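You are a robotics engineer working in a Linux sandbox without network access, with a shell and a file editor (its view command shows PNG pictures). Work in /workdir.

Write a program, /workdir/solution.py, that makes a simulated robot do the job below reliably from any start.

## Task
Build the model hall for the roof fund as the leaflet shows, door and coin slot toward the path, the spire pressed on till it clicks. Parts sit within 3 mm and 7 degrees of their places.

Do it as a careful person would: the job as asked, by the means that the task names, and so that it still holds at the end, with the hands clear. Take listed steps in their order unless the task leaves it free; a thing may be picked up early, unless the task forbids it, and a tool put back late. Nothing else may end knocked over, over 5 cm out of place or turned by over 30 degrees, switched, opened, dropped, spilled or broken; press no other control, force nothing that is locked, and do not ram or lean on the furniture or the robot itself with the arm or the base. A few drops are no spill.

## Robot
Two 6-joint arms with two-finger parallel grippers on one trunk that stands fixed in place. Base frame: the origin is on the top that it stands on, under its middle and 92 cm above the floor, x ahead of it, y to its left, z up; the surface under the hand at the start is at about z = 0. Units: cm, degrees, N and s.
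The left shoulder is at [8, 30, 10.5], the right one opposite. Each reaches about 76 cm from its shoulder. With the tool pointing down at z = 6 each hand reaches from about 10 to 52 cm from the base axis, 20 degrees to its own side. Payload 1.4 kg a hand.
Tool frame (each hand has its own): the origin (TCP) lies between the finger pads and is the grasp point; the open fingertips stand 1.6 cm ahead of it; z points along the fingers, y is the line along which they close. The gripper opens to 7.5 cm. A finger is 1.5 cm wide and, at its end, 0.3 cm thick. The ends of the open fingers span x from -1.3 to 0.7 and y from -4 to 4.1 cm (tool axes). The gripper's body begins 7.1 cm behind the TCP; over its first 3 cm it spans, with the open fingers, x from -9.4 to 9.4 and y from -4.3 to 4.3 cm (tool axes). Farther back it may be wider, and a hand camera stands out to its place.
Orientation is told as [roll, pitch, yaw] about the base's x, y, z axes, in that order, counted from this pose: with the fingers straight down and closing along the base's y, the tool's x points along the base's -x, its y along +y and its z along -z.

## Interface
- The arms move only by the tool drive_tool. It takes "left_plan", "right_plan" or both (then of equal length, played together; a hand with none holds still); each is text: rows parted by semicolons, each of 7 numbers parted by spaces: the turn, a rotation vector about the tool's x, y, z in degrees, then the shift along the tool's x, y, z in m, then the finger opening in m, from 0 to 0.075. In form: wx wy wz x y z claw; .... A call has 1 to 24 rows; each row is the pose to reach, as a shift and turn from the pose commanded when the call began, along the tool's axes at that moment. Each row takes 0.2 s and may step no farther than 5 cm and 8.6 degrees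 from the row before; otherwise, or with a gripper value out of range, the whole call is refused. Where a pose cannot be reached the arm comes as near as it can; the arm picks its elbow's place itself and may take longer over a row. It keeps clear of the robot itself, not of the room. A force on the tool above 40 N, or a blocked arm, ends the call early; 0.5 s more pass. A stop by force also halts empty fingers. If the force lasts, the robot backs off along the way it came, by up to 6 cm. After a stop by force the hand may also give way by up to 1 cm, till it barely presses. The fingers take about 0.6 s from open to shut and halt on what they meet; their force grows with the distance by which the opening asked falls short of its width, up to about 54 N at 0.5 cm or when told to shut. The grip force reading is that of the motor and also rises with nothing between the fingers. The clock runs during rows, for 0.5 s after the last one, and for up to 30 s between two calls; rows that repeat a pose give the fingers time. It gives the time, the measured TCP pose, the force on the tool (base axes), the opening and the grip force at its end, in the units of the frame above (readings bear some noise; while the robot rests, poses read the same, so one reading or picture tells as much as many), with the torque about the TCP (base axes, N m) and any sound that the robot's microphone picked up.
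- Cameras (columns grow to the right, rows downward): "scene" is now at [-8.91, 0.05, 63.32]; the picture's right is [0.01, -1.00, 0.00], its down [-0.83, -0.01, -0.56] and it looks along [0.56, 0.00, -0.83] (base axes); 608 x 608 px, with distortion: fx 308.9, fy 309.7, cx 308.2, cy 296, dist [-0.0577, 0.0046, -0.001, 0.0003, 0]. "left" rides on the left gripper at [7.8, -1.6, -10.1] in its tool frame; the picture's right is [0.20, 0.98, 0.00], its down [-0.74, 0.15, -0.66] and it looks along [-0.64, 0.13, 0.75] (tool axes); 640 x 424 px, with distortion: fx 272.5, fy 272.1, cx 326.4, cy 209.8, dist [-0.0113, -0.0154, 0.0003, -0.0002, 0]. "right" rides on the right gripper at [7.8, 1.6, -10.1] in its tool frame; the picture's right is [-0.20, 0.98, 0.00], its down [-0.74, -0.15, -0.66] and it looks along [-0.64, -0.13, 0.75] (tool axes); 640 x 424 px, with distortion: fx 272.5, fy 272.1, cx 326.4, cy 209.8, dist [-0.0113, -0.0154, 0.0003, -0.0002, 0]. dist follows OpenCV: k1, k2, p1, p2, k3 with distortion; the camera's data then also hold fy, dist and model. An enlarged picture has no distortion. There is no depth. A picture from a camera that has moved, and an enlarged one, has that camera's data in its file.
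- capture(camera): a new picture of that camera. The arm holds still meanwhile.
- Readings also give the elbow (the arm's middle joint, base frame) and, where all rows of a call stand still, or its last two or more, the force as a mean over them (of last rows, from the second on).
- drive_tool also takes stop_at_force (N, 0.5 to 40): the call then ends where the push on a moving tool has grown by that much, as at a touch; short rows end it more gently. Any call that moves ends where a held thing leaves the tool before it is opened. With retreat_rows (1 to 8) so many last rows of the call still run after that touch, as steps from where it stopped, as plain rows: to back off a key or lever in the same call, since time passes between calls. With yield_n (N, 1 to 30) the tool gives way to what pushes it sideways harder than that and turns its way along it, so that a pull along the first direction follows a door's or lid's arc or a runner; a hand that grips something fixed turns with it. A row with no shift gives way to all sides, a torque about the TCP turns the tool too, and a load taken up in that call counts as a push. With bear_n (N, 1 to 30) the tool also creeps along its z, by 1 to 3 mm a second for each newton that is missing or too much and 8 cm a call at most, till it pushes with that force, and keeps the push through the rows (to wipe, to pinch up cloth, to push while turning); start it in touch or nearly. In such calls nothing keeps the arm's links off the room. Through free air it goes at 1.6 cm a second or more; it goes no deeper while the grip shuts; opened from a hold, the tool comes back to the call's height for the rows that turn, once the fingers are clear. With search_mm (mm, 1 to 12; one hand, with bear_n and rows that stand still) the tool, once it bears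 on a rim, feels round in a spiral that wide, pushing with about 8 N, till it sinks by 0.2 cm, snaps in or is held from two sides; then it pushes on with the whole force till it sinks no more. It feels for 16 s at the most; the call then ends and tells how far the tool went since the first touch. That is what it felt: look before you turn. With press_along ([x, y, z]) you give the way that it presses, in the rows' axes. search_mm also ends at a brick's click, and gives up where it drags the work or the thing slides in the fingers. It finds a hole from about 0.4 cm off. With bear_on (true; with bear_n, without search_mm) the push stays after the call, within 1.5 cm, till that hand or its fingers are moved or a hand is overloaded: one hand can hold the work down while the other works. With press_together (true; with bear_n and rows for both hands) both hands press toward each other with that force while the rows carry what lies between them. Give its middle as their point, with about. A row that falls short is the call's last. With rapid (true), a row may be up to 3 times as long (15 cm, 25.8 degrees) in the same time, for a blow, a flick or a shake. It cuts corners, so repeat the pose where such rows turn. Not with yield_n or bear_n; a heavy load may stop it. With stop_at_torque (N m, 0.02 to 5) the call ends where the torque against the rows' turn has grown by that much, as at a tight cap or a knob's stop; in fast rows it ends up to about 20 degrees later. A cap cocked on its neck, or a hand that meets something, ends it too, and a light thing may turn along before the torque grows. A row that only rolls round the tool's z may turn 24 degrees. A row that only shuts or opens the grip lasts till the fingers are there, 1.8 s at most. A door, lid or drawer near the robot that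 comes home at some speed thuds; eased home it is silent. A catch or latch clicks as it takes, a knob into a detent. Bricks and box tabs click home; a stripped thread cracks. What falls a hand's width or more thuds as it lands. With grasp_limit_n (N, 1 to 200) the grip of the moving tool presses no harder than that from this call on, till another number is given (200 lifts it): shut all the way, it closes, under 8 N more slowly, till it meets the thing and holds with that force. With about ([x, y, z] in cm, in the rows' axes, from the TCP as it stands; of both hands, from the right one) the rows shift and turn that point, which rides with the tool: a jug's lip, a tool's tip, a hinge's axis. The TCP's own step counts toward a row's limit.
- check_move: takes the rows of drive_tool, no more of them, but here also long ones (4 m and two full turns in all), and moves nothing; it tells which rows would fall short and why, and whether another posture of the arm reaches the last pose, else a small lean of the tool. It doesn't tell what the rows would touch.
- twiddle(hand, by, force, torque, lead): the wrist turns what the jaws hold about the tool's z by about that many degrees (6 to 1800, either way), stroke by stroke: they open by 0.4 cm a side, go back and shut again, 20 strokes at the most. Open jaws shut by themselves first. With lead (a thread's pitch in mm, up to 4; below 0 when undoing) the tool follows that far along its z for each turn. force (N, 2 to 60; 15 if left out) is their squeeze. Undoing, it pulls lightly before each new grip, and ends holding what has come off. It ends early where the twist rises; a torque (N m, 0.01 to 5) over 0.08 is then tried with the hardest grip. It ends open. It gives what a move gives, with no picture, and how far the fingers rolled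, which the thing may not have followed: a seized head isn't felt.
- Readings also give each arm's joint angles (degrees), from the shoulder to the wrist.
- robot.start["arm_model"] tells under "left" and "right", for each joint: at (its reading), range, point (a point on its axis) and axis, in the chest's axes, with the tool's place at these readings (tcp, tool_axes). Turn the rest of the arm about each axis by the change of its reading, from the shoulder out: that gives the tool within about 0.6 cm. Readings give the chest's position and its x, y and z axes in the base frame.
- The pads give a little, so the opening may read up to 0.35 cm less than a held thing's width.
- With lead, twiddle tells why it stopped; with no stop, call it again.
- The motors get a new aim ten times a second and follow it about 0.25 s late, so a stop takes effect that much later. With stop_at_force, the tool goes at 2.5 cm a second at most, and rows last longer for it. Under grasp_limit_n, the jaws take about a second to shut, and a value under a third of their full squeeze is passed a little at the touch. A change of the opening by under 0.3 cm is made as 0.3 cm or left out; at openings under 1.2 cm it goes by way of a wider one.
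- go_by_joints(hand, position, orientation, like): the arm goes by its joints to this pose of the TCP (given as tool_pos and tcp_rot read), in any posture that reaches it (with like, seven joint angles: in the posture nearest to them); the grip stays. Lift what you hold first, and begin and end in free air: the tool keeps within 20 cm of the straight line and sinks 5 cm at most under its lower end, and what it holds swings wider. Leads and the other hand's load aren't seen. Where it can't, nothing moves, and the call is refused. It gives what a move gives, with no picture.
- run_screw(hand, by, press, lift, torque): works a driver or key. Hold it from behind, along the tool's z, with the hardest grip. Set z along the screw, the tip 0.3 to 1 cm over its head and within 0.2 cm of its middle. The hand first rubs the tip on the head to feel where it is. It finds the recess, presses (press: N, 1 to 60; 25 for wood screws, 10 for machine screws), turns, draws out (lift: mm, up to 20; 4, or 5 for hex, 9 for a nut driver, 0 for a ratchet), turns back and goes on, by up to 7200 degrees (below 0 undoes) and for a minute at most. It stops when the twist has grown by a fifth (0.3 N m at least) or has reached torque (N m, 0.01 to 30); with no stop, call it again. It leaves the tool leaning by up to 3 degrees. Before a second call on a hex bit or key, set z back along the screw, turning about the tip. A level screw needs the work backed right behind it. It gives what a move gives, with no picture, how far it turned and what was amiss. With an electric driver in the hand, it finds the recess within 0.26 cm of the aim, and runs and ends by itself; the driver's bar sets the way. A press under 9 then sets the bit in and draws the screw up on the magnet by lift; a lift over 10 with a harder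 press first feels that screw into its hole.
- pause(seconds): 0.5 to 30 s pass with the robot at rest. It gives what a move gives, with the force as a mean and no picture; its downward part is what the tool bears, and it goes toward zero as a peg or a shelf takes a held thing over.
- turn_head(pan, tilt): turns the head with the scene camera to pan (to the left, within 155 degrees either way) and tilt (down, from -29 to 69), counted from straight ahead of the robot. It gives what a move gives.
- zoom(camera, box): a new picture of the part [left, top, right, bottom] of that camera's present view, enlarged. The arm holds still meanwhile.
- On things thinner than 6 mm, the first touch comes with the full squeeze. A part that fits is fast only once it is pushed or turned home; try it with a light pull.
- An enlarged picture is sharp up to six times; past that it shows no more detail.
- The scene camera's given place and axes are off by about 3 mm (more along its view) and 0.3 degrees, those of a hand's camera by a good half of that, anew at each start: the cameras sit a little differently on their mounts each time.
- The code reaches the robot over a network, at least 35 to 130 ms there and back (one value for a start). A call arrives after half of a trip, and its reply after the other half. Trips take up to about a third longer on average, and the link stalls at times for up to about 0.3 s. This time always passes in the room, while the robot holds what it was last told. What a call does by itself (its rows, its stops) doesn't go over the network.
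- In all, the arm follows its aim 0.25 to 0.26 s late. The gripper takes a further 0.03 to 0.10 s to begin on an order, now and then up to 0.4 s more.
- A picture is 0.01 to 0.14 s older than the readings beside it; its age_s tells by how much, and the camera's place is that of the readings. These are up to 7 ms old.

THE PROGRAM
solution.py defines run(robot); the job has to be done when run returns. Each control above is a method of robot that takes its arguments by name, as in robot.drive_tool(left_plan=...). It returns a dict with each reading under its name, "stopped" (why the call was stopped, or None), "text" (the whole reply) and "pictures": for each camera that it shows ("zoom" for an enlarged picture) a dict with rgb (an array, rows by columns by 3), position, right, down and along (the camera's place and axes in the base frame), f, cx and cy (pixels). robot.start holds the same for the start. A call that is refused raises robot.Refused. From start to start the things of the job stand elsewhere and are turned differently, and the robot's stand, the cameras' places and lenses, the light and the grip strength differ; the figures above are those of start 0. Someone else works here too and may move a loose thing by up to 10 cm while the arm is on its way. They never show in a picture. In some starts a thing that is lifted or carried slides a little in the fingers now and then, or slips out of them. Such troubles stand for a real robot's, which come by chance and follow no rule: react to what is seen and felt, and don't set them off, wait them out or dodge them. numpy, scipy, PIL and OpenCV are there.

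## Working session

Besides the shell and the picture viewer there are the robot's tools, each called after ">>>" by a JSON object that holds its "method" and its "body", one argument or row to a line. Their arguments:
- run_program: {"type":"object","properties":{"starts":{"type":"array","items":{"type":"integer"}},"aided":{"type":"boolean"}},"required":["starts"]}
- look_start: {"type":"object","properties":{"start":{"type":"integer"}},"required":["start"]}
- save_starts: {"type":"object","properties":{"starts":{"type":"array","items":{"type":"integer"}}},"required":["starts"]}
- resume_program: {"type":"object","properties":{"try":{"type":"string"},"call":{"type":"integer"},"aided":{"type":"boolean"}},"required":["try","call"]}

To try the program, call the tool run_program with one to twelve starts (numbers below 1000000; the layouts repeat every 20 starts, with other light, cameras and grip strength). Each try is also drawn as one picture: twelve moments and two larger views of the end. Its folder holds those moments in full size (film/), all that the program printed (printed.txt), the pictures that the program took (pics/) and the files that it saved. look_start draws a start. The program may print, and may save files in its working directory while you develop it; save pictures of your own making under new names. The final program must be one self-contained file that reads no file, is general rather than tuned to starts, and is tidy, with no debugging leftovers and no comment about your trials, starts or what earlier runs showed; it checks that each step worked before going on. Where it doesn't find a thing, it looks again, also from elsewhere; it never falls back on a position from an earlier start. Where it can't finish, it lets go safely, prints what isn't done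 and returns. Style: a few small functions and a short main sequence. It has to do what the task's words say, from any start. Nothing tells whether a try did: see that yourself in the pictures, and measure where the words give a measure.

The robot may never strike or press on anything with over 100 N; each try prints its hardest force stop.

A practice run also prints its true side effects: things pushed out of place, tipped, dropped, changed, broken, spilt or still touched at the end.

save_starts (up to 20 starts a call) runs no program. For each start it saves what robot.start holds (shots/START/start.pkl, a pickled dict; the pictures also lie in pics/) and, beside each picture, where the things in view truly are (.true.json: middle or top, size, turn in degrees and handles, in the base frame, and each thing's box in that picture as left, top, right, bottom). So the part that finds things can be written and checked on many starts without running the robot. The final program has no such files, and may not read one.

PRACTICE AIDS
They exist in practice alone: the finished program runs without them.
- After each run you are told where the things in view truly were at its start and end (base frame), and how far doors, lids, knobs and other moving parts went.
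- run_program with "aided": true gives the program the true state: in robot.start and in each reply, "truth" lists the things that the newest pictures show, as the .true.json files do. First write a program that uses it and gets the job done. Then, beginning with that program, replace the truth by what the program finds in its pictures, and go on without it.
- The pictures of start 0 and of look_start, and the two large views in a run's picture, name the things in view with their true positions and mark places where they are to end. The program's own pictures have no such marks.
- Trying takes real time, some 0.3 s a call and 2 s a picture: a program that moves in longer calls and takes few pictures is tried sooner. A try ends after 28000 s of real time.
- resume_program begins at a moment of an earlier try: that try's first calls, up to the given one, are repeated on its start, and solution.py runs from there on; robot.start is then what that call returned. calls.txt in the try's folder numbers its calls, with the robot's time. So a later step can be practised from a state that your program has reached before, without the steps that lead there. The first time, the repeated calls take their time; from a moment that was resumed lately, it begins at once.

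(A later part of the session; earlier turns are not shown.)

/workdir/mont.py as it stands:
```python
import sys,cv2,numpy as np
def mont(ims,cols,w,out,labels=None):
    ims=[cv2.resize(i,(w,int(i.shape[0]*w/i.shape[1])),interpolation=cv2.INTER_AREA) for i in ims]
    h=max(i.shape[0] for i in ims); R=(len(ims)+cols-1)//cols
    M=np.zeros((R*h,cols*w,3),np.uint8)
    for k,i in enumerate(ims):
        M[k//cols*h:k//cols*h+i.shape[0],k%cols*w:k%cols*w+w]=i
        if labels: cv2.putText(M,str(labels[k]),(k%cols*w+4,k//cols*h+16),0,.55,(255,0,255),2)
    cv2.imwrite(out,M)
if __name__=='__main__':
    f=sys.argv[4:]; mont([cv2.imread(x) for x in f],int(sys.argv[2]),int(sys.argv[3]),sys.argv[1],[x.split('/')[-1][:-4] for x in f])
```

```bash
cd /workdir; cat src/h_work.py src/i_place.py src/j_main.py devlog.py devrun.py
```

```text
# ---------------------------------------------------------------- picking

KIT = ["roof", "long wall", "door wall"] + ["short wall"] * 2 + ["post"] * 4 + ["tower", "step", "chimney", "spire", "tree", "sign"]
SEATED = np.array([0.04, 0.04, 0.5, DEG, DEG, 3 * DEG])
ON_SEAT = np.array([0.2, 0.2, 0.01, 0.2 * DEG, 0.2 * DEG, 1.5 * DEG])
BUILT_IN = np.array([0.03, 0.03, 0.01, 0.2 * DEG, 0.2 * DEG, 1 * DEG])


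def take_stock(site):
    """Sees by the head camera how the roof sits within its play, and finds the parts that are not built in yet."""
    view, white = site.survey()
    if site.on_top:
        motion, found = fit([view], site.on_top, site.standing, site.on_top[0].pose, ON_SEAT, (5, 3, 2))
        LOG.append(("roof", found, offset(site.plate.pose @ upright(HOUSE_X, 0, 7.8), motion @ site.on_top[0].pose), offset(site.on_top[0].pose, motion @ site.on_top[0].pose))) #dev
        for thing in site.on_top if found > 0.6 else []:
            thing.pose = motion @ thing.pose
    site.loose = [part for part in site.loose if not part.strayed and agreement([view], [part], site.standing) > 0.55]
    kinds = list(KIT)
    for thing in site.standing[1:]:
        kinds.remove(thing.kind)
    site.loose += find_parts(view, white, site.board, site.ground, kinds, site.standing)
    LOG.append(("survey", view, [copy_of(t, t.pose) for t in site.standing])) #dev


def spot(site, arm, part, close=False):
    views = site.look(arm, part.outline if close else None)
    if site.refit(arm, views, part, KINDS[part.kind].standing * (1, 1, 1, 1, 1, 0.2), (5, 3, 2)) < 0.55:
        part.strayed = True
        raise Trouble(f"the {part.kind} is not where it was")


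def pick(site, arm, part, grasp, width):
    rise = clear_height(part, grasp)
    site.approach(arm, raised(part.pose @ grasp, rise), min(width + 1.6, 7.5))
    spot(site, arm, part)
    arm.glide(raised(part.pose @ grasp, rise), pace=0.8)
    spot(site, arm, part, close=True)
    arm.glide(raised(part.pose @ grasp, 0.1), pace=0.5)
    for _ in range(3):
        spot(site, arm, part)
        miss = offset(np.eye(4), inv(arm.pose) @ part.pose @ grasp)
        LOG.append(("grasp miss", miss)) #dev
        if norm(miss[:3] / (0.25, 0.15, 0.25)) < 1:
            break
        arm.settle(arm.reach(arm.over(part.pose @ grasp, 0.6)))
        arm.dip(arm.pose[2, 3] - (part.pose @ grasp)[2, 3])
    arm.grip(0)
    if not width - 0.45 < arm.width < width + 0.45:
        raise Trouble(f"the fingers did not close on the {part.kind}")
    arm.hold = arm.first_hold = twist(miss * (1, 0, 1, 0, 1, 0), np.zeros(3)) @ inv(grasp)
    arm.part, part.held, arm.clicked = part, True, False
    arm.rise(part.shape.sunk + 1)


# ---------------------------------------------------------------- placing

class Seat:
    """A place for a kind of part on a built one; depth is the way from the first touch to home."""

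    def __init__(self, kind, base, place, depth, yaw=0):
        self.kind, self.base, self.place, self.depth, self.yaw = kind, base, place, depth, yaw
        self.in_grooves = kind.endswith("wall") and depth > 3

    def turned(self, angle):
        return Seat(self.kind, self.base, self.place, self.depth, self.yaw + angle)

    def alike(self):
        return [self.turned(angle) for angle in range(0, 360, max(KINDS[self.kind].period, 30))]

    def nominal(self, site):
        return next(thing for thing in site.built if thing.kind == self.base).pose @ upright(*self.place, self.yaw)

    def mates(self, site):
        """The built parts that guide this one, but for the plate."""
        if self.in_grooves:
            posts = [thing for thing in site.built if thing.kind == "post"]
            return sorted(posts, key=lambda post: norm(post.pose[:2, 3] - self.nominal(site)[:2, 3]))[:2]
        return [thing for thing in site.built[1:] if thing.kind == self.base]

    def marks(self, site):
        """The built parts to go by: those on the roof for a seat up there, else those below it."""
        if self.kind == "roof":
            return site.marks()
        return [thing for thing in site.built if (thing in site.on_top) == (self.base != "plate")]

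    def pose(self, site):
        pose = self.nominal(site)
        if self.in_grooves:
            one, other = (apply(inv(pose) @ post.pose, (0, 0, 8)) for post in self.mates(site))
            pose = pose @ upright(*(one + other)[:2] / 2, 0, -(one[0] - other[0]) / (one[1] - other[1]) / DEG)
        return pose


def present_seat(site, part):
    """The place where a loose part stands, as a seat to put it back in."""
    pose = inv(site.plate.pose) @ part.pose
    return Seat(part.kind, "plate", pose[:3, 3], part.shape.sunk, np.arctan2(pose[1, 0], pose[0, 0]) / DEG)


def sight(site, arm, seat, close=False):
    """Looks at the held part and its seat; gives the part's pose at the mouth of the seat."""
    mouth, corners = raised(seat.pose(site), seat.depth), arm.part.shape.outline
    about = np.vstack([apply(arm.load, corners), apply(raised(mouth, -0.6), corners)])
    views = site.look(arm, about if close else None, seat.marks(site))
    for mate in seat.mates(site) if close else []:
        site.refit(arm, views, mate, BUILT_IN, (3, 2))
    site.check_hold(arm, views)
    return raised(seat.pose(site), seat.depth)


def side_miss(arm, mouth):
    """How far the held part's foot would miss the mouth if the shoulder lowered it."""
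    turn = (mouth[2, 3] - arm.load[2, 3]) / arm.forward(arm.joints)[1][2, 1]
    there = arm.forward(arm.joints + arm.error + SHOULDER * turn)[0] @ arm.hold
    corners = arm.part.shape.outline
    foot = corners[corners[:, 2] < 0.01] * (KINDS[arm.part.kind].period > 1)
    LOG.append(("miss", offset(there, mouth), arm.load[2, 3] - mouth[2, 3])) #dev
    return norm((apply(there, foot) - apply(mouth, foot))[:, :2], axis=1).max()


def line_up(site, arm, seat, bias):
    """Brings the held part over the mouth of its seat, so that the shoulder alone can put it in."""
    for _ in range(5):
        mouth = bias @ sight(site, arm, seat, close=True)
        height, miss = arm.load[2, 3] - mouth[2, 3], side_miss(arm, mouth)
        if miss < 0.07 and height < 1.5:
            break
        if miss > 0.4 or not 0.35 < height < 1.5:
            arm.settle(arm.reach(arm.over(mouth @ inv(arm.hold), 1.0)))
        for _ in range(3):
            if side_miss(arm, mouth) > 0.045:
                arm.settle(arm.trim(mouth), WRIST)
    return mouth


def enter(site, arm, seat):
    """Gets the held part's foot into its seat. A picture tells least about the way along the line of sight,
    so that is where it tries next if the foot stalls on the rim."""
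    way, ray, side = min(seat.depth, 0.6), unit((arm.load - arm.pose @ arm.mount)[:3, 3] * (1, 1, 0)), 0
    for bias in (0, 0.13, -0.13, 0.26, -0.26):
        mouth = line_up(site, arm, seat, frame(ray * bias * side))
        arm.dip(arm.load[2, 3] - mouth[2, 3] + way)
        for force in (5, 8, 11):
            if mouth[2, 3] - arm.load[2, 3] < 0.7 * way:
                arm.push(force)
                LOG.append(("pushed", force, mouth[2, 3] - arm.load[2, 3], arm.force)) #dev
        arm.relax()
        mouth = sight(site, arm, seat, close=True)
        sunk = mouth[2, 3] - arm.load[2, 3]
        LOG.append(("entered", offset(mouth, arm.load))) #dev
        if sunk > 0.7 * way - 0.1:
            return
        side = side or np.sign(sunk - 0.05)
        arm.dip(-0.9)
    raise Trouble(f"the {seat.kind} did not go into its place")


def lower(site, arm, seat):
    """Slides the held part home, with a tremor where it sticks."""
    height, stuck = arm.load[2, 3] - seat.pose(site)[2, 3], 0
    while height > 0.08 and stuck < (4 if height > 0.3 else 2 if height > 0.15 else 1):
        if stuck:
            arm.push(2 + 2 * stuck)
            arm.relax()
        else:
            arm.glide(raised(seat.pose(site), max(height - 2.2, -0.2)) @ inv(arm.hold), pace=0.2)
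        site.look(arm, needed=False)
        LOG.append(("lowered", offset(seat.pose(site), arm.load), stuck)) #dev
        before, height = height, arm.load[2, 3] - seat.pose(site)[2, 3]
        stuck = stuck + 1 if height > before - 0.1 else 0
    if height > 0.6:
        raise Trouble(f"the {seat.kind} sticks on its way in")


def press(arm):
    """Presses the held part down, harder and harder, till it clicks."""
    for force in (6, 10, 13, 16, 19, 22, 24, 26, 28, 30, 30):
        if not arm.clicked:
            arm.push(force)
            LOG.append(("pressed", arm.clicked, force, arm.force)) #dev
    arm.relax()
    if not arm.clicked:
        raise Trouble(f"the {arm.part.kind} did not click")


def release(arm, width):
    """Opens the fingers and lifts them clear of the part."""
    part, grasp = arm.part, inv(arm.hold)
    arm.relax()
    part.pose = arm.load
    arm.part, part.held, arm.sag = None, False, SAG.copy()
    arm.grip(width + 1)
    arm.rise(clear_height(part, grasp))


def check_seated(site, arm, part, seat):
    """Sees whether the part has come to rest in its seat: by the hand camera and, if that leaves doubt, by the head camera."""
    views = site.look(arm, part.outline, seat.marks(site), needed=False)
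    let_go_at = part.pose
    if seat.depth:
        part.pose = seat.pose(site)
    found = site.refit(arm, views, part, SEATED if seat.depth else KINDS[part.kind].standing)
    miss, seen_at = offset(seat.nominal(site), part.pose), part.pose if found > 0.55 else let_go_at
    LOG.append(("placed " + seat.kind, found, miss)) #dev
    if found > 0.55 and not seat.depth:
        return
    if arm.clicked or found > 0.55 and norm(miss[:3]) < 0.25 and norm(miss[3:5]) < 2.5 * DEG:
        part.pose = seat.pose(site)
        site.refit(arm, views, part, BUILT_IN, (5, 3, 2))
        return
    part.pose = seat.pose(site)
    motion, found = fit([site.survey()[0]], [part], site.standing, part.pose, ON_SEAT, (6, 3, 2))
    miss = offset(part.pose, motion @ part.pose)
    LOG.append(("placed (head) " + seat.kind, found, miss)) #dev
    if found < 0.6 or norm(miss[:3]) > 0.2:
        part.pose = seen_at
        raise Trouble(f"the {seat.kind} does not sit in its place")


def place(site, arm, seat, width):
    part = arm.part
    site.check_hold(arm, site.look(arm, needed=False))
    site.approach(arm, raised(seat.pose(site), seat.depth + 1) @ inv(arm.hold))
    mouth = sight(site, arm, seat)
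    if arm.load[2, 3] > mouth[2, 3] + 4.5:
        arm.glide(frame(arm.pose[:3, 2] * (-1, -1, 0)) @ raised(mouth, 3) @ inv(arm.hold), pace=0.6)
        mouth = sight(site, arm, seat)
    arm.glide(arm.over(mouth @ inv(arm.hold), 1.0), pace=0.5)
    if seat.depth:
        enter(site, arm, seat)
    lower(site, arm, seat)
    if seat.base == "tower":
        press(arm)
    arm.clicked &= seat.base == "tower"
    release(arm, width)
    check_seated(site, arm, part, seat)


def withdraw(site, arm, seat):
    """Takes the held part back out of a seat that it may be in."""
    arm.relax()
    height = seat.pose(site)[2, 3] + seat.depth + 1.5 - arm.load[2, 3]
    arm.rise(np.clip(height, 0.5, seat.depth + 1.5))


def set_down(site, arm, seat, width):
    """Lowers the held part onto a seat as well as it is known to lie in the fingers, and lets go."""
    goal = seat.pose(site) @ inv(arm.hold)
    site.approach(arm, raised(goal, seat.depth + 1))
    site.look(arm, needed=False)
    arm.glide(raised(goal, seat.depth + 1))
    site.look(arm, needed=False)
    arm.glide(goal, pace=0.2)
    release(arm, width)


# ---------------------------------------------------------------- the leaflet's steps

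FRONT, BACK = HOUSE_X - POST_X, HOUSE_X + POST_X
LEAFLET = [Seat("post", "plate", (x, y, 0.6), 1.4, yaw) for x, y, yaw in
           ((BACK, -POST_Y, 180), (BACK, POST_Y, -90), (FRONT, -POST_Y, 90), (FRONT, POST_Y, 0))] + [
    Seat("short wall", "plate", (HOUSE_X, POST_Y, 2), 6.6, 90),
    Seat("short wall", "plate", (HOUSE_X, -POST_Y, 2), 6.6, 90),
    Seat("long wall", "plate", (BACK, 0, 2), 6.6),
    Seat("door wall", "plate", (FRONT, 0, 2), 6.6),
    Seat("step", "plate", (-3.05, 0, 1.5), 0.5),
    Seat("roof", "plate", (HOUSE_X, 0, 7.8), 0.8),
    Seat("chimney", "roof", (2.6, -5.2, 4.2), 1.0),
    Seat("tower", "roof", (0, 0, 5.39), 1.0),
    Seat("spire", "tower", (0, 0, 3.8), 1.0),
    Seat("tree", "plate", (-5.6, 6.6, 0.5), 1.5),
    Seat("sign", "plate", (-5.6, -6.6, 0.5), 1.5)]


def plan_for(site, parts, seats):
    plan = best_plan(site, parts, [seat.pose(site) for seat in seats], seats[0].depth)
    return plan and plan[:-1] + (seats[plan[-1]],)


def detour(site, parts, seat):
    """A plan that sets a part down where it can be taken anew for its seat, or None."""
    rest = Seat("step", "plate", (-6.2, 0, 2), 0) if seat.kind == "step" else seat
    plans = []
    for angle in (0, 90, -90):
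        first = plan_for(site, parts, [rest.turned(angle)])
        if first:
            part, pose = first[1], first[1].pose
            part.pose = first[-1].pose(site)
            second = plan_for(site, [part], seat.alike())
            part.pose = pose
            if second:
                plans.append((first[0] + second[0], first))
    return min(plans, key=lambda plan: plan[0])[1] if plans else None


def transfer(site, plan):
    """Takes a part to its seat. If it won't go in at two tries, it is put back."""
    _, part, arm, grasp, width, seat = plan
    site.park(arm.other)
    pick(site, arm, part, grasp, width)
    origin = present_seat(site, part)
    if seat.in_grooves and norm(part.pose[:2, 3] - seat.pose(site)[:2, 3]) < 1:
        withdraw(site, arm, seat)
    for goal in (seat, seat, origin):
        try:
            place(site, arm, goal, width)
            break
        except Trouble as trouble:
            LOG.append(("trouble", "held: " + str(trouble))) #dev
            if not arm.still_holds():
                raise
            print("Trying anew:", trouble)
            withdraw(site, arm, goal)
    if arm.part:
        set_down(site, arm, origin, width)
    if goal is origin:
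        raise Trouble(f"the {part.kind} was put back")
    return part


def fit_in(site, seat):
    parts = [part for part in site.loose if part.kind == seat.kind]
    if not parts:
        raise Trouble(f"no {seat.kind} was found")
    plan = plan_for(site, parts, seat.alike())
    if plan is None:
        first = detour(site, parts, seat)
        plan = first and plan_for(site, [transfer(site, first)], seat.alike())
    if plan is None:
        raise Trouble(f"no way was found to bring the {seat.kind} to its place")
    part = transfer(site, plan)
    site.loose.remove(part)
    site.built.append(part)


def clear_hands(site):
    """Lets go and gets the hands up from the work."""
    for arm in site.arms:
        if arm.still_holds():
            release(arm, arm.width)
        elif norm(arm.joints - PARKED) > 10 * DEG:
            arm.grip(min(max(arm.opening, arm.width + 1), 7.5))
            arm.rise(2)


def build(site, seat, afresh):
    """Builds one part in. After a mishap it clears the hands, looks at the board anew and tries again."""
    for _ in range(5):
        try:
            if afresh or any(part.strayed for part in site.loose):
                clear_hands(site)
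                take_stock(site)
            return fit_in(site, seat)
        except Trouble as trouble:
            print("Trying anew:", trouble)
            LOG.append(("trouble", str(trouble))) #dev
            afresh = True
    raise Trouble(f"the {seat.kind} could not be built in")


def begin(site):
    for arm in site.arms:
        arm.anchor(arm.joints - SHOULDER * 20 * DEG)
        arm.anchor(PARKED)
    site.robot.turn_head(pan=0, tilt=55)
    take_stock(site)
    for arm in site.arms:
        site.calibrate(arm)


import pickle, time, traceback
def plain(v):
    if isinstance(v, View):
        d = {k: x for k, x in v.__dict__.items() if k not in ("image", "rgb")}
        return {"view": dict(d, jpg=cv2.imencode(".jpg", v.rgb, [cv2.IMWRITE_JPEG_QUALITY, 97, cv2.IMWRITE_JPEG_SAMPLING_FACTOR, cv2.IMWRITE_JPEG_SAMPLING_FACTOR_444])[1])}
    if isinstance(v, Thing):
        return {"thing": (v.kind, v.pose, v.held, 2 * np.abs(v.shape.corners[0][:, 1]).min() + 0.3, v.strayed)}
    return [plain(x) for x in v] if isinstance(v, (list, tuple)) else v
class Log:
    def append(self, entry):
        with open("log.pkl", "ab") as file:
            pickle.dump(plain(entry), file)
LOG = Log()

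def run(robot):
    site = Site(robot)
    todo = PARTS.get(robot.start["head pan, tilt"][0], range(15))
    try:
        begin(site)
        for number in todo:
            LOG.append(("step", number, max(a.reply["t"] for a in site.arms), time.process_time()))
            build(site, LEAFLET[number], number > 0 and LEAFLET[number].base != LEAFLET[number - 1].base)
        take_stock(site)
    except Exception:
        print(traceback.format_exc()[-200:])
        LOG.append(("trouble", traceback.format_exc()))
```

```bash
cd /workdir; cat ed.py rl.py sm.py tplan.py fing.py tfind.py; nproc; ls runs runs/015 shots
```

```text
def sub(f,a,b):
    f='/workdir/src/'+f if f[1]=='_' else f
    s=open(f).read(); assert s.count(a)==1,(f,a,s.count(a)); open(f,'w').write(s.replace(a,b))
def between(f,a,b,new):
    f='/workdir/src/'+f if f[1]=='_' else f
    s=open(f).read(); i=s.index(a); j=s.index(b,i) if b else len(s); open(f,'w').write(s[:i]+new+s[j:])
from dev import *
def unplain(v):
    if isinstance(v,dict) and 'view' in v:
        w=View.__new__(View); w.__dict__.update(v['view']); w.rgb=cv2.imdecode(w.jpg,1) if 'jpg' in v['view'] else w.rgb; w.image=cv2.GaussianBlur(w.rgb.astype(np.float32),(0,0),.8); w.image*=130/w.image.mean(); return w
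    if isinstance(v,dict) and 'thing' in v:
        k,p,h=v['thing'][:3]; t=Thing(k,KINDS[k].shape if k in KINDS else finger_shape(v['thing'][3] if len(v['thing'])>3 else 0,.15),p); t.held=h; t.strayed=len(v['thing'])>4 and v['thing'][4]; return t
    return [unplain(x) for x in v] if isinstance(v,list) else v
def load(run):
    L=[]; f=open(f'runs/{run}/log.pkl','rb')
    while True:
        try: L.append(pickle.load(f))
        except Exception: return L[0] if len(L)==1 else L
def show(L,a=0,b=None):
    for i,e in list(enumerate(L))[a:b]:
        k=e[0]
        if k=='drive': print(i,'drive',e[1][0],len(e[2]),'q',(e[3]/DEG).round(1),'q-c',((e[3]-e[2][-1])/DEG).round(2),'w',e[4],'F',e[5],e[6] or '')
        elif k=='look': print(i,'look f=%d found %.2f'%(e[2]['view']['f'],e[4]),'err',(e[6]/DEG).round(2))
        elif k=='refit': print(i,'  refit',e[1],'%.2f'%e[3],fmt(e[4]))
        elif k=='plan': print(i,'PLAN',round(e[1],2),e[2] and (e[2][:2],'lean %.0f'%(np.arcsin(-e[2][2][2,0])/DEG)))
        elif k in('find','survey','show','print'): pass
        else: print(i,k,*[fmt(x) if isinstance(x,np.ndarray) and x.shape==(6,) else np.round(x,3) if not isinstance(x,str) else x for x in e[1:]])
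def ov(L,i,z=1):
    e=unplain(L[i]); v,T=(e[2],e[3]) if e[0]=='look' else (e[1],e[2])
    return overlay(v,[t for t in T if t.kind!='hand'],T,z)
def sheet(L,idx,cols=3,w=640,raw=False,out='pics/m.png'): mont([unplain(L[i][2]).rgb[...,::-1].copy() if raw else ov(L,i) for i in idx],cols,w,out,idx)
if __name__=='__main__': show(load(sys.argv[1]),*map(int,sys.argv[2:]))
def sheet2(L,idx,cols=2,w=900):
    """overlay with the refits that follow each look"""
    ims=[]
    for i in idx:
        while L[i][0]!='look': i-=1
        e=unplain(L[i]); v,T=e[2],e[3]; j=i+1
        while L[j][0] in('refit','look') and not(L[j][0]=='look' and j>i+1):
            if L[j][0]=='refit':
                p=min([t for t in T if t.kind==L[j][1].replace('held ','')],key=lambda t:norm(t.pose[:3,3]-L[j][2][:3,3])); p.pose=L[j][2]
            j+=1
        ims.append(overlay(v,[t for t in T if t.kind!='hand'],T,w/640))
    mont(ims,cols,w,'pics/m.png',idx)
from rl import *
def summary(run,full=False):
    L=load(run); out=['== '+run]; n=0; pushes=[]; hold=None
    for i,e in enumerate(L):
        k=e[0]
        if k=='step': out.append('%d S%d t=%.0f'%(i,e[1],e[2])); cpu=e[3]
        elif k=='drive':
            n+=len(e[2])==18
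            if e[6]: out.append('   %d STOP %s'%(i,e[6][:110]))
        elif k=='grasp miss': n=0; hold=None
        elif k=='refit' and e[1].startswith('held'):
            if hold is not None and (norm(e[4][:3]-hold[:3])>.15 or norm(e[4][3:]-hold[3:])>2*DEG): out.append('   %d SLID %s %.2f %s'%(i,e[1],e[3],fmt(e[4]-hold)))
            hold=e[4]
        elif k=='pushed': pushes.append(round(float(e[2]),2))
        elif k=='entered':
            if pushes or e[1][2]>-.3 or full: out[-1]+=' | ent%d %s n%d %s'%(i,fmt(e[1])[:3],n,pushes)
            pushes=[]
        elif k=='lowered' and (full or e[2]>1): out[-1]+=' low%.2f'%e[1][2]
        elif k.startswith('placed'): out[-1]+=' | %s %.2f %s'%(k[7:],e[1],fmt(e[2])[:3])
        elif k=='trouble': out.append('   %d TROUBLE %s'%(i,e[1][-160:]))
        elif k.startswith('strayed'): out[-1]+=' %s@%d'%(k,i)
        elif k=='located' and e[1]<.6: out[-1]+=' loc%d:%.2f'%(i,e[1])
        elif k=='roof': out[-1]+=' | ROOF %.2f %s'%(e[1],fmt(e[2])[[0,1,5]])
        elif k=='pressed' and e[1]: out[-1]+=' click@%d'%e[2]
    print('\n'.join(o for o in out if full or len(o.split('|'))>2 or not ' S' in o[:7] or any(w in o for w in('loc','stray','low','ROOF','click','SLID','STOP'))),'\n   cpu',round(cpu),out[-1][:20])
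if __name__=='__main__':
    for r in sys.argv[2:]: summary(sys.argv[1]+'_start'+r.rstrip('f'),r.endswith('f'))
from dev import *
def layout(off):
    class R: start=pickle.load(open('shots/0/start.pkl','rb'))
    S=Site(R); S.ground=2; S.board=np.array([[19.2,36.6],[19.2,-25.9],[53,-25.9],[53,36.6]])+off
    mk=lambda k,x,y:Thing(k,KINDS[k].shape,upright(x+off[0],y+off[1],2))
    S.plate=mk('plate',29.3,5.2); S.built=[S.plate]
    S.loose=[mk(*a) for a in [('post',23.8,-9.8),('post',23.8,-15.3),('post',29.3,-9.8),('post',29.3,-15.3),('door wall',23.8,25.2),('long wall',29.8,25.2),('short wall',35.8,21.2),('short wall',35.8,30.7),('roof',44.3,-15.3),('tower',45.8,31.2),('chimney',45.8,19.2),('step',45.8,11.2),('sign',23.8,-21.8),('tree',30.3,-21.8),('spire',45.8,25.2)]]
    return S
def fake(S,plan):
    c,p,a,g,w,seat=plan; ang=lambda P:(np.arctan2(-P[0,1],P[1,1])/DEG).round(); P=seat.pose(S)
    print('   %-10s %.2f %s lean %.0f yaw %.0f->%.0f'%(p.kind,c,a.side,np.arcsin(-g[2,0])/DEG,ang(p.pose@g),ang(P@g)),(a.posture(p.pose@g)/DEG).round()[3:],(a.posture(P@g)/DEG).round()[3:],'%.1fs'%(time.time()-t))
    p.pose=P; return p
if __name__=='__main__':
  import dev
  dev.transfer=fake
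  for off in eval(sys.argv[1]):
    S=layout(np.array(off)); print(off)
    for seat in LEAFLET[slice(*map(int,sys.argv[2:] or [15]))]:
        t=time.time(); fit_in(S,seat)
from rl import *
import bundle as bd
G=[]
for k in (1,4,23,26,27,28,29,30,31,32):
    L=load('015_start%d'%k)
    for s in('left','right'):
        seen={}
        for e in L:
            if e[0]=='look' and e[1]==s and e[2]['view']['f']<350 and not any(t['thing'][2] and t['thing'][0]!='hand' for t in e[3]):
                w=e[3][-1]['thing'][3]
                if round(w) not in seen:
                    v=unplain(e[2]); v.pose=inv(e[7])@v.pose; v.w=w; seen[round(w)]=v
        g=list(seen.values()); G.append(dict(V=g,p0=g[0].pose.copy(),tag=(k,s),m=1 if s=='right' else -1))
    del L
print([len(g['V']) for g in G])
P0=np.array([[0.909,2.031,-4.6],[0.822,0.656,-1.337],[0.749,0.255,1.179],[0.6,0,1.6],[-0.607,0,1.588],[-4.5,0,-3.]]*2)
def lines(P,w,m): return np.array([[(p[0],m*s*(w/2+p[1]),p[2]) for p in P[o+i:o+i+2]] for s,o in((-1,0),(1,6)) for i in range(5)])
x=np.r_[P0.ravel(),np.zeros(6*len(G))]; x0=x.copy(); n=P0.size
sig=np.r_[np.full(n,.3),np.tile([.18,.18,.18,.2*DEG,.2*DEG,.2*DEG],len(G))]; sig[[2,17,20,35]]=1e-3
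def setp(x,i):
    for v in G[i]['V']: v.pose=twist(x[n+6*i:n+6*i+6],G[i]['p0'][:3,3])@G[i]['p0']
for reach in (10,8,6,4,3,3):
    obs=[]
    for i,g in enumerate(G):
        setp(x,i); o=[]
        for v in g['V']:
            l=lines(x[:n].reshape(-1,3),v.w,g['m']); e=v.project(l); cnt=np.maximum((norm(e[:,1]-e[:,0],axis=1)/3).astype(int),1)
            li=np.repeat(np.arange(len(l)),cnt); fr=np.concatenate([(np.arange(c)+.5)/c for c in cnt])
            k=~((li%5>=3)&(v.w<4)); li,fr=li[k],fr[k]
            P=l[li,0]+(l[li,1]-l[li,0])*fr[:,None]
            o.append((li,fr)+bd.measure(v,P,unit(l[li,1]-l[li,0]),reach))
        obs.append(o)
    def res(x,i):
        setp(x,i); R=[]
        for v,(li,fr,uv,nn,w) in zip(G[i]['V'],obs[i]):
            l=lines(x[:n].reshape(-1,3),v.w,G[i]['m']); R.append(((v.project(l[li,0]+(l[li,1]-l[li,0])*fr[:,None])-uv)*nn).sum(1)*w)
        return np.concatenate(R)
    for it in range(3):
        H=np.diag(sig**-2.); g=(x-x0)/sig**2; allr=[]
        for i in range(len(G)):
            r=res(x,i); cols=list(range(n))+list(range(n+6*i,n+6*i+6)); J=np.array([(res(x+1e-4*(np.arange(len(x))==c),i)-r)/1e-4 for c in cols]).T
            w=.2/(1+(r/(reach/4))**2); H[np.ix_(cols,cols)]+=(J.T*w)@J; g[cols]+=(J.T*w)@r; allr.append(r)
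        x=x-np.linalg.solve(H,g)
    print(reach,np.median(np.abs(np.concatenate(allr))))
print(x[:n].reshape(-1,3)); E=x[n:].reshape(-1,6); print('mean',fmt(E.mean(0)),'sd',fmt(E.std(0)))
for g,e,r in zip(G,E,allr): print(g['tag'],fmt(e),'TCP shift',(inv(twist(e,g['p0'][:3,3]))[:3,3]).round(2),np.median(np.abs(r)).round(2))
ims=[]
for i,j in ((0,0),(3,0),(3,1),(16,2)):
    v=G[i]['V'][j]; res(x,i); im=cv2.resize(v.rgb[...,::-1],None,fx=2,fy=2,interpolation=cv2.INTER_CUBIC); l=lines(x[:n].reshape(-1,3),v.w,G[i]['m'])
    for a,b in l:
        for u in v.project(np.linspace(a,b,8)): cv2.circle(im,tuple(np.round(((u+.5)*2-.5)*16).astype(int).tolist()),20,(255,0,255),-1,cv2.LINE_AA,4)
    ims.append(im[260:,100:1180])
mont(ims,2,900,'pics/m.png')
from dev import *
import dev
ims=[]
for st in (1,4,9,11):
    P=pickle.load(open(f'runs/008_start{st}/log.pkl','rb')); v=View(P[0]); w=table_white(v); t=time.time()
    r=candidates(v,edge_maps(v,1.3),colour_mask(v,w,'lawn'),'plate',2.0,[],3); s,plate=r[0]
    board=board_outline(v,w,plate); print(st,round(s,2),plate.pose[:3,3],board.round(1).ravel())
    m=View(stitch(P[1:4]))
    mv,f=fit([m],[plate],[],plate.pose,[1,1,1,.5*DEG,.5*DEG,5*DEG],(10,5,2)); plate.pose=mv@plate.pose
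    print(f,plate.pose[:3,3],plate.pose[:3,2]/DEG)
    dev.DEBUG=D=[]
    kinds=['roof','door wall','long wall','short wall','short wall']+['post']*4+['tower','step','chimney','spire','tree','sign']
    F=find_parts(m,w,board,plate.pose[2,3],kinds,[plate])
    for k,r in D: print(' %-10s'%k,' '.join('%.2f(%.1f,%.1f,%.0f)'%(s,*o.pose[:2,3],np.arctan2(o.pose[1,0],o.pose[0,0])/DEG) for s,o in r[:5]))
    print(time.time()-t)
    ims.append(overlay(m,F+[plate],F+[plate],1))
mont([ims[0],ims[3]],1,1400,'pics/m.png')
2
runs:
002_start1
003_start6
004_start6
005_start0
006_start7
007_start0
008_start1
008_start11
008_start4
008_start9
009_start0
010_start0
010_start2
010_start6
010_start7
010_start8
011_start0
011_start1
011_start4
011_start9
012_start0
012_start1
012_start11
012_start2
012_start6
012_start9
013_start0
013_start1
013_start11
013_start2
013_start4
013_start6
013_start9
014_start0
014_start1
014_start11
014_start2
014_start4
014_start9
015_start1
015_start23
015_start26
015_start27
015_start28
015_start29
015_start30
015_start31
015_start32
015_start4

shots:
0
1
10
11
12
13
14
15
16
17
18
19
2
3
4
5
6
7
8
9ls: cannot access 'runs/015': No such file or directory
```

```bash
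cd /workdir; cat dev.py; cat b5.py; python3 mont.py pics/m.png 2 900 shots/0/pics/000_left.png shots/0/pics/000_right.png shots/1/pics/000_left.png shots/11/pics/000_right.png 2>&1 | tail -1; ls shots/0 shots/0/pics
```

```text
import glob,pickle,sys,json,time
exec(''.join(open(f).read() for f in sorted(glob.glob('/workdir/src/[a-z]_*.py'))))
from mont import mont
LOG=[]
np.set_printoptions(precision=3,suppress=True,linewidth=200)
def overlay(view,things,others=(),z=1,solids=()):
    im=cv2.resize(view.rgb[...,::-1],None,fx=z,fy=z,interpolation=cv2.INTER_CUBIC)
    P,D=edge_points(view,things,others,spacing=5/z)
    for u in view.project(P): cv2.circle(im,tuple(np.round(((u+.5)*z-.5)*16).astype(int)),12,(255,0,255),-1,cv2.LINE_AA,4)
    for t in solids:
        for c in t.shape.corners:
            u=(view.project(apply(t.pose,c))+.5)*z-.5
            cv2.polylines(im,[cv2.convexHull(np.clip(u,-3000,3000).astype(np.int32))],True,(0,255,255),1,cv2.LINE_AA)
    return im
def read_pose(r,h): return frame(r[h+'_tool_pos'],Rotation.from_euler('xyz',r[h+'_tcp_rot'],degrees=True).as_matrix()@np.diag([-1.,1,-1]))
def fmt(d): return np.r_[d[:3],d[3:]/DEG].round(2)
from rl import *
import bundle as bd, functools, inspect
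def tree2(stem=0.4, low=3.4, r0=1.5, r1=1.5, mid=5.1, r2=0.3, top=7.1,c=.1,rc=1.2,zc=3.1):
    s=Shape(sunk=1.6).lathe([(stem - c, 0), (stem, c), (stem, zc)]).lathe([(rc,zc),(r0, low), (r1, mid), (r2, top)])
    s.edges=[e for e in s.edges if abs(e[0][2]-mid)>1e-6]
    return s
def sign2(t=0.8, l=4.0, low=3.1, top=5.3, stem=0.8, c=0.12): return sign_shape(t,l,low,top,stem,c)
B={'tree':tree2,'sign':sign2,'spire':spire_shape,'step':step_shape,'tower':tower_shape,'chimney':chimney_shape,'roof':roof_shape,'post':post_shape,'door wall':functools.partial(wall_shape,10.1,(-1,1),True)}
kind=sys.argv[1]; fixed=sys.argv[2].split(','); seat=[s for s in LEAFLET if s.kind==kind][0]
obs=[]
for k in (1,4,26,27,28,30):
    L=load('015_start%d'%k); n=0; lastq=None
    for i,e in enumerate(L):
        if e[0]=='look' and e[2]['view']['f']>350:
            T=[t for t in e[3] if t['thing'][0]==kind]; t=T[0]['thing']; base=[u['thing'][1] for u in e[3] if u['thing'][0]==seat.base][0]
            nom=base@upright(*seat.place)
            if not t[2] and norm(t[1][:3,3]-nom[:3,3])<.6 or t[2] and L[i+1][0]=='refit' and .2<t[1][2,3]-nom[2,3]-seat.depth<2 and norm(t[1][:2,3]-nom[:2,3])<1:
                key=(t[2],tuple((e[5]/.05).round()))
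                if key==lastq: continue
                lastq=key; x=unplain(e); v,T=x[2],x[3]; me=[u for u in T if u.kind==kind][0]
                if not me.held:
                    me.pose=nom@upright(0,0,0,90*round(offset(nom,me.pose)[5]/DEG/90) if KINDS[kind].period==90 else 0)
                    if len(edge_points(v,[me],T)[0])<60: continue
                obs.append(dict(v=v,me=me,T=T,p0=me.pose.copy(),tag=(k,i,me.held)))
        if e[0]=='survey' and any(t['thing'][0]==kind for t in e[2]):
            x=unplain(e); v,T=x[1],x[2]; me=[u for u in T if u.kind==kind][0]; base=[u for u in T if u.kind==seat.base]
            if base and norm(me.pose[:3,3]-(base[0].pose@upright(*seat.place))[:3,3])<.6 and i>len(L)-10:
                me.pose=base[0].pose@upright(*seat.place); obs.append(dict(v=v,me=me,T=T,p0=me.pose.copy(),tag=(k,i,'head')))
    del L
print(len(obs),sum(o['me'].held for o in obs))
names=[(n,p.default) for n,p in inspect.signature(B[kind]).parameters.items() if isinstance(p.default,float) and n not in fixed]
n=len(names); x=np.r_[[d for _,d in names],np.zeros(6*len(obs))]; x0=x.copy()
sig=np.r_[[.1]*n,np.concatenate([[.2,.2,.2,2*DEG,2*DEG,2*DEG] if o['me'].held else [.02,.02,.015,.3*DEG,.3*DEG,1*DEG] for o in obs])]
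cache={}
def shape(x):
    key=tuple(x[:n])
    if key not in cache: cache[key]=B[kind](**{a:b for (a,_),b in zip(names,x)})
    return cache[key]
def setp(x,i):
    o=obs[i]; o['me'].shape=shape(x); o['me'].pose=twist(x[n+6*i:n+6*i+6],o['p0'][:3,3])@o['p0']
for reach in (9,6,4,3):
    for i,o in enumerate(obs):
        setp(x,i); li,fr,P,D=bd.samples(o['v'],o['me'],o['T']); o['m']=(li,fr)+bd.measure(o['v'],P,D,reach)
    def res(x,i):
        setp(x,i); o=obs[i]; t,v=o['me'],o['v']; li,fr,uv,nn,w=o['m']; l=t.shape.lines(apply(inv(t.pose),v.pose[:3,3]))
        return ((v.project(apply(t.pose,l[li,0]+(l[li,1]-l[li,0])*fr[:,None]))-uv)*nn).sum(1)*w
    for it in range(3):
        H=np.diag(sig**-2.); g=(x-x0)/sig**2; allr=[]
        for i in range(len(obs)):
            r=res(x,i); cols=list(range(n))+list(range(n+6*i,n+6*i+6)); J=np.array([(res(x+1e-4*(np.arange(len(x))==c),i)-r)/1e-4 for c in cols]).T
            w=.2/(1+(r/(reach/4))**2); H[np.ix_(cols,cols)]+=(J.T*w)@J; g[cols]+=(J.T*w)@r; allr.append(r)
        x=x-np.linalg.solve(H,g)
sd=np.sqrt(np.diag(inv(H)))
print(kind,np.median(np.abs(np.concatenate(allr))).round(2),' '.join(f'{a}={v:.3f}'+('?' if s>.02 else '') for (a,_),v,s in zip(names,x,sd)))
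for h in (False,True):
    E=np.array([x[n+6*i:n+6*i+6] for i,o in enumerate(obs) if o['me'].held==h]); 
    if len(E): print('held',h,'mean',fmt(E.mean(0)),'sd',fmt(E.std(0)))
for i in range(len(obs)): setp(x,i)
print(np.round([agreement([o['v']],[o['me']],o['T']) for o in obs],2))
sel=[o for o in obs if o['me'].held][:2]+[o for o in obs if not o['me'].held][:2]
mont([overlay(o['v'],[o['me']],o['T'],1.4) for o in sel],2,900,'pics/m.png',[str(o['tag']) for o in sel])
shots/0:
pics
start.pkl

shots/0/pics:
000_left.json
000_left.png
000_left.true.json
000_right.json
000_right.png
000_right.true.json
000_scene.json
000_scene.png
000_scene.true.json
```

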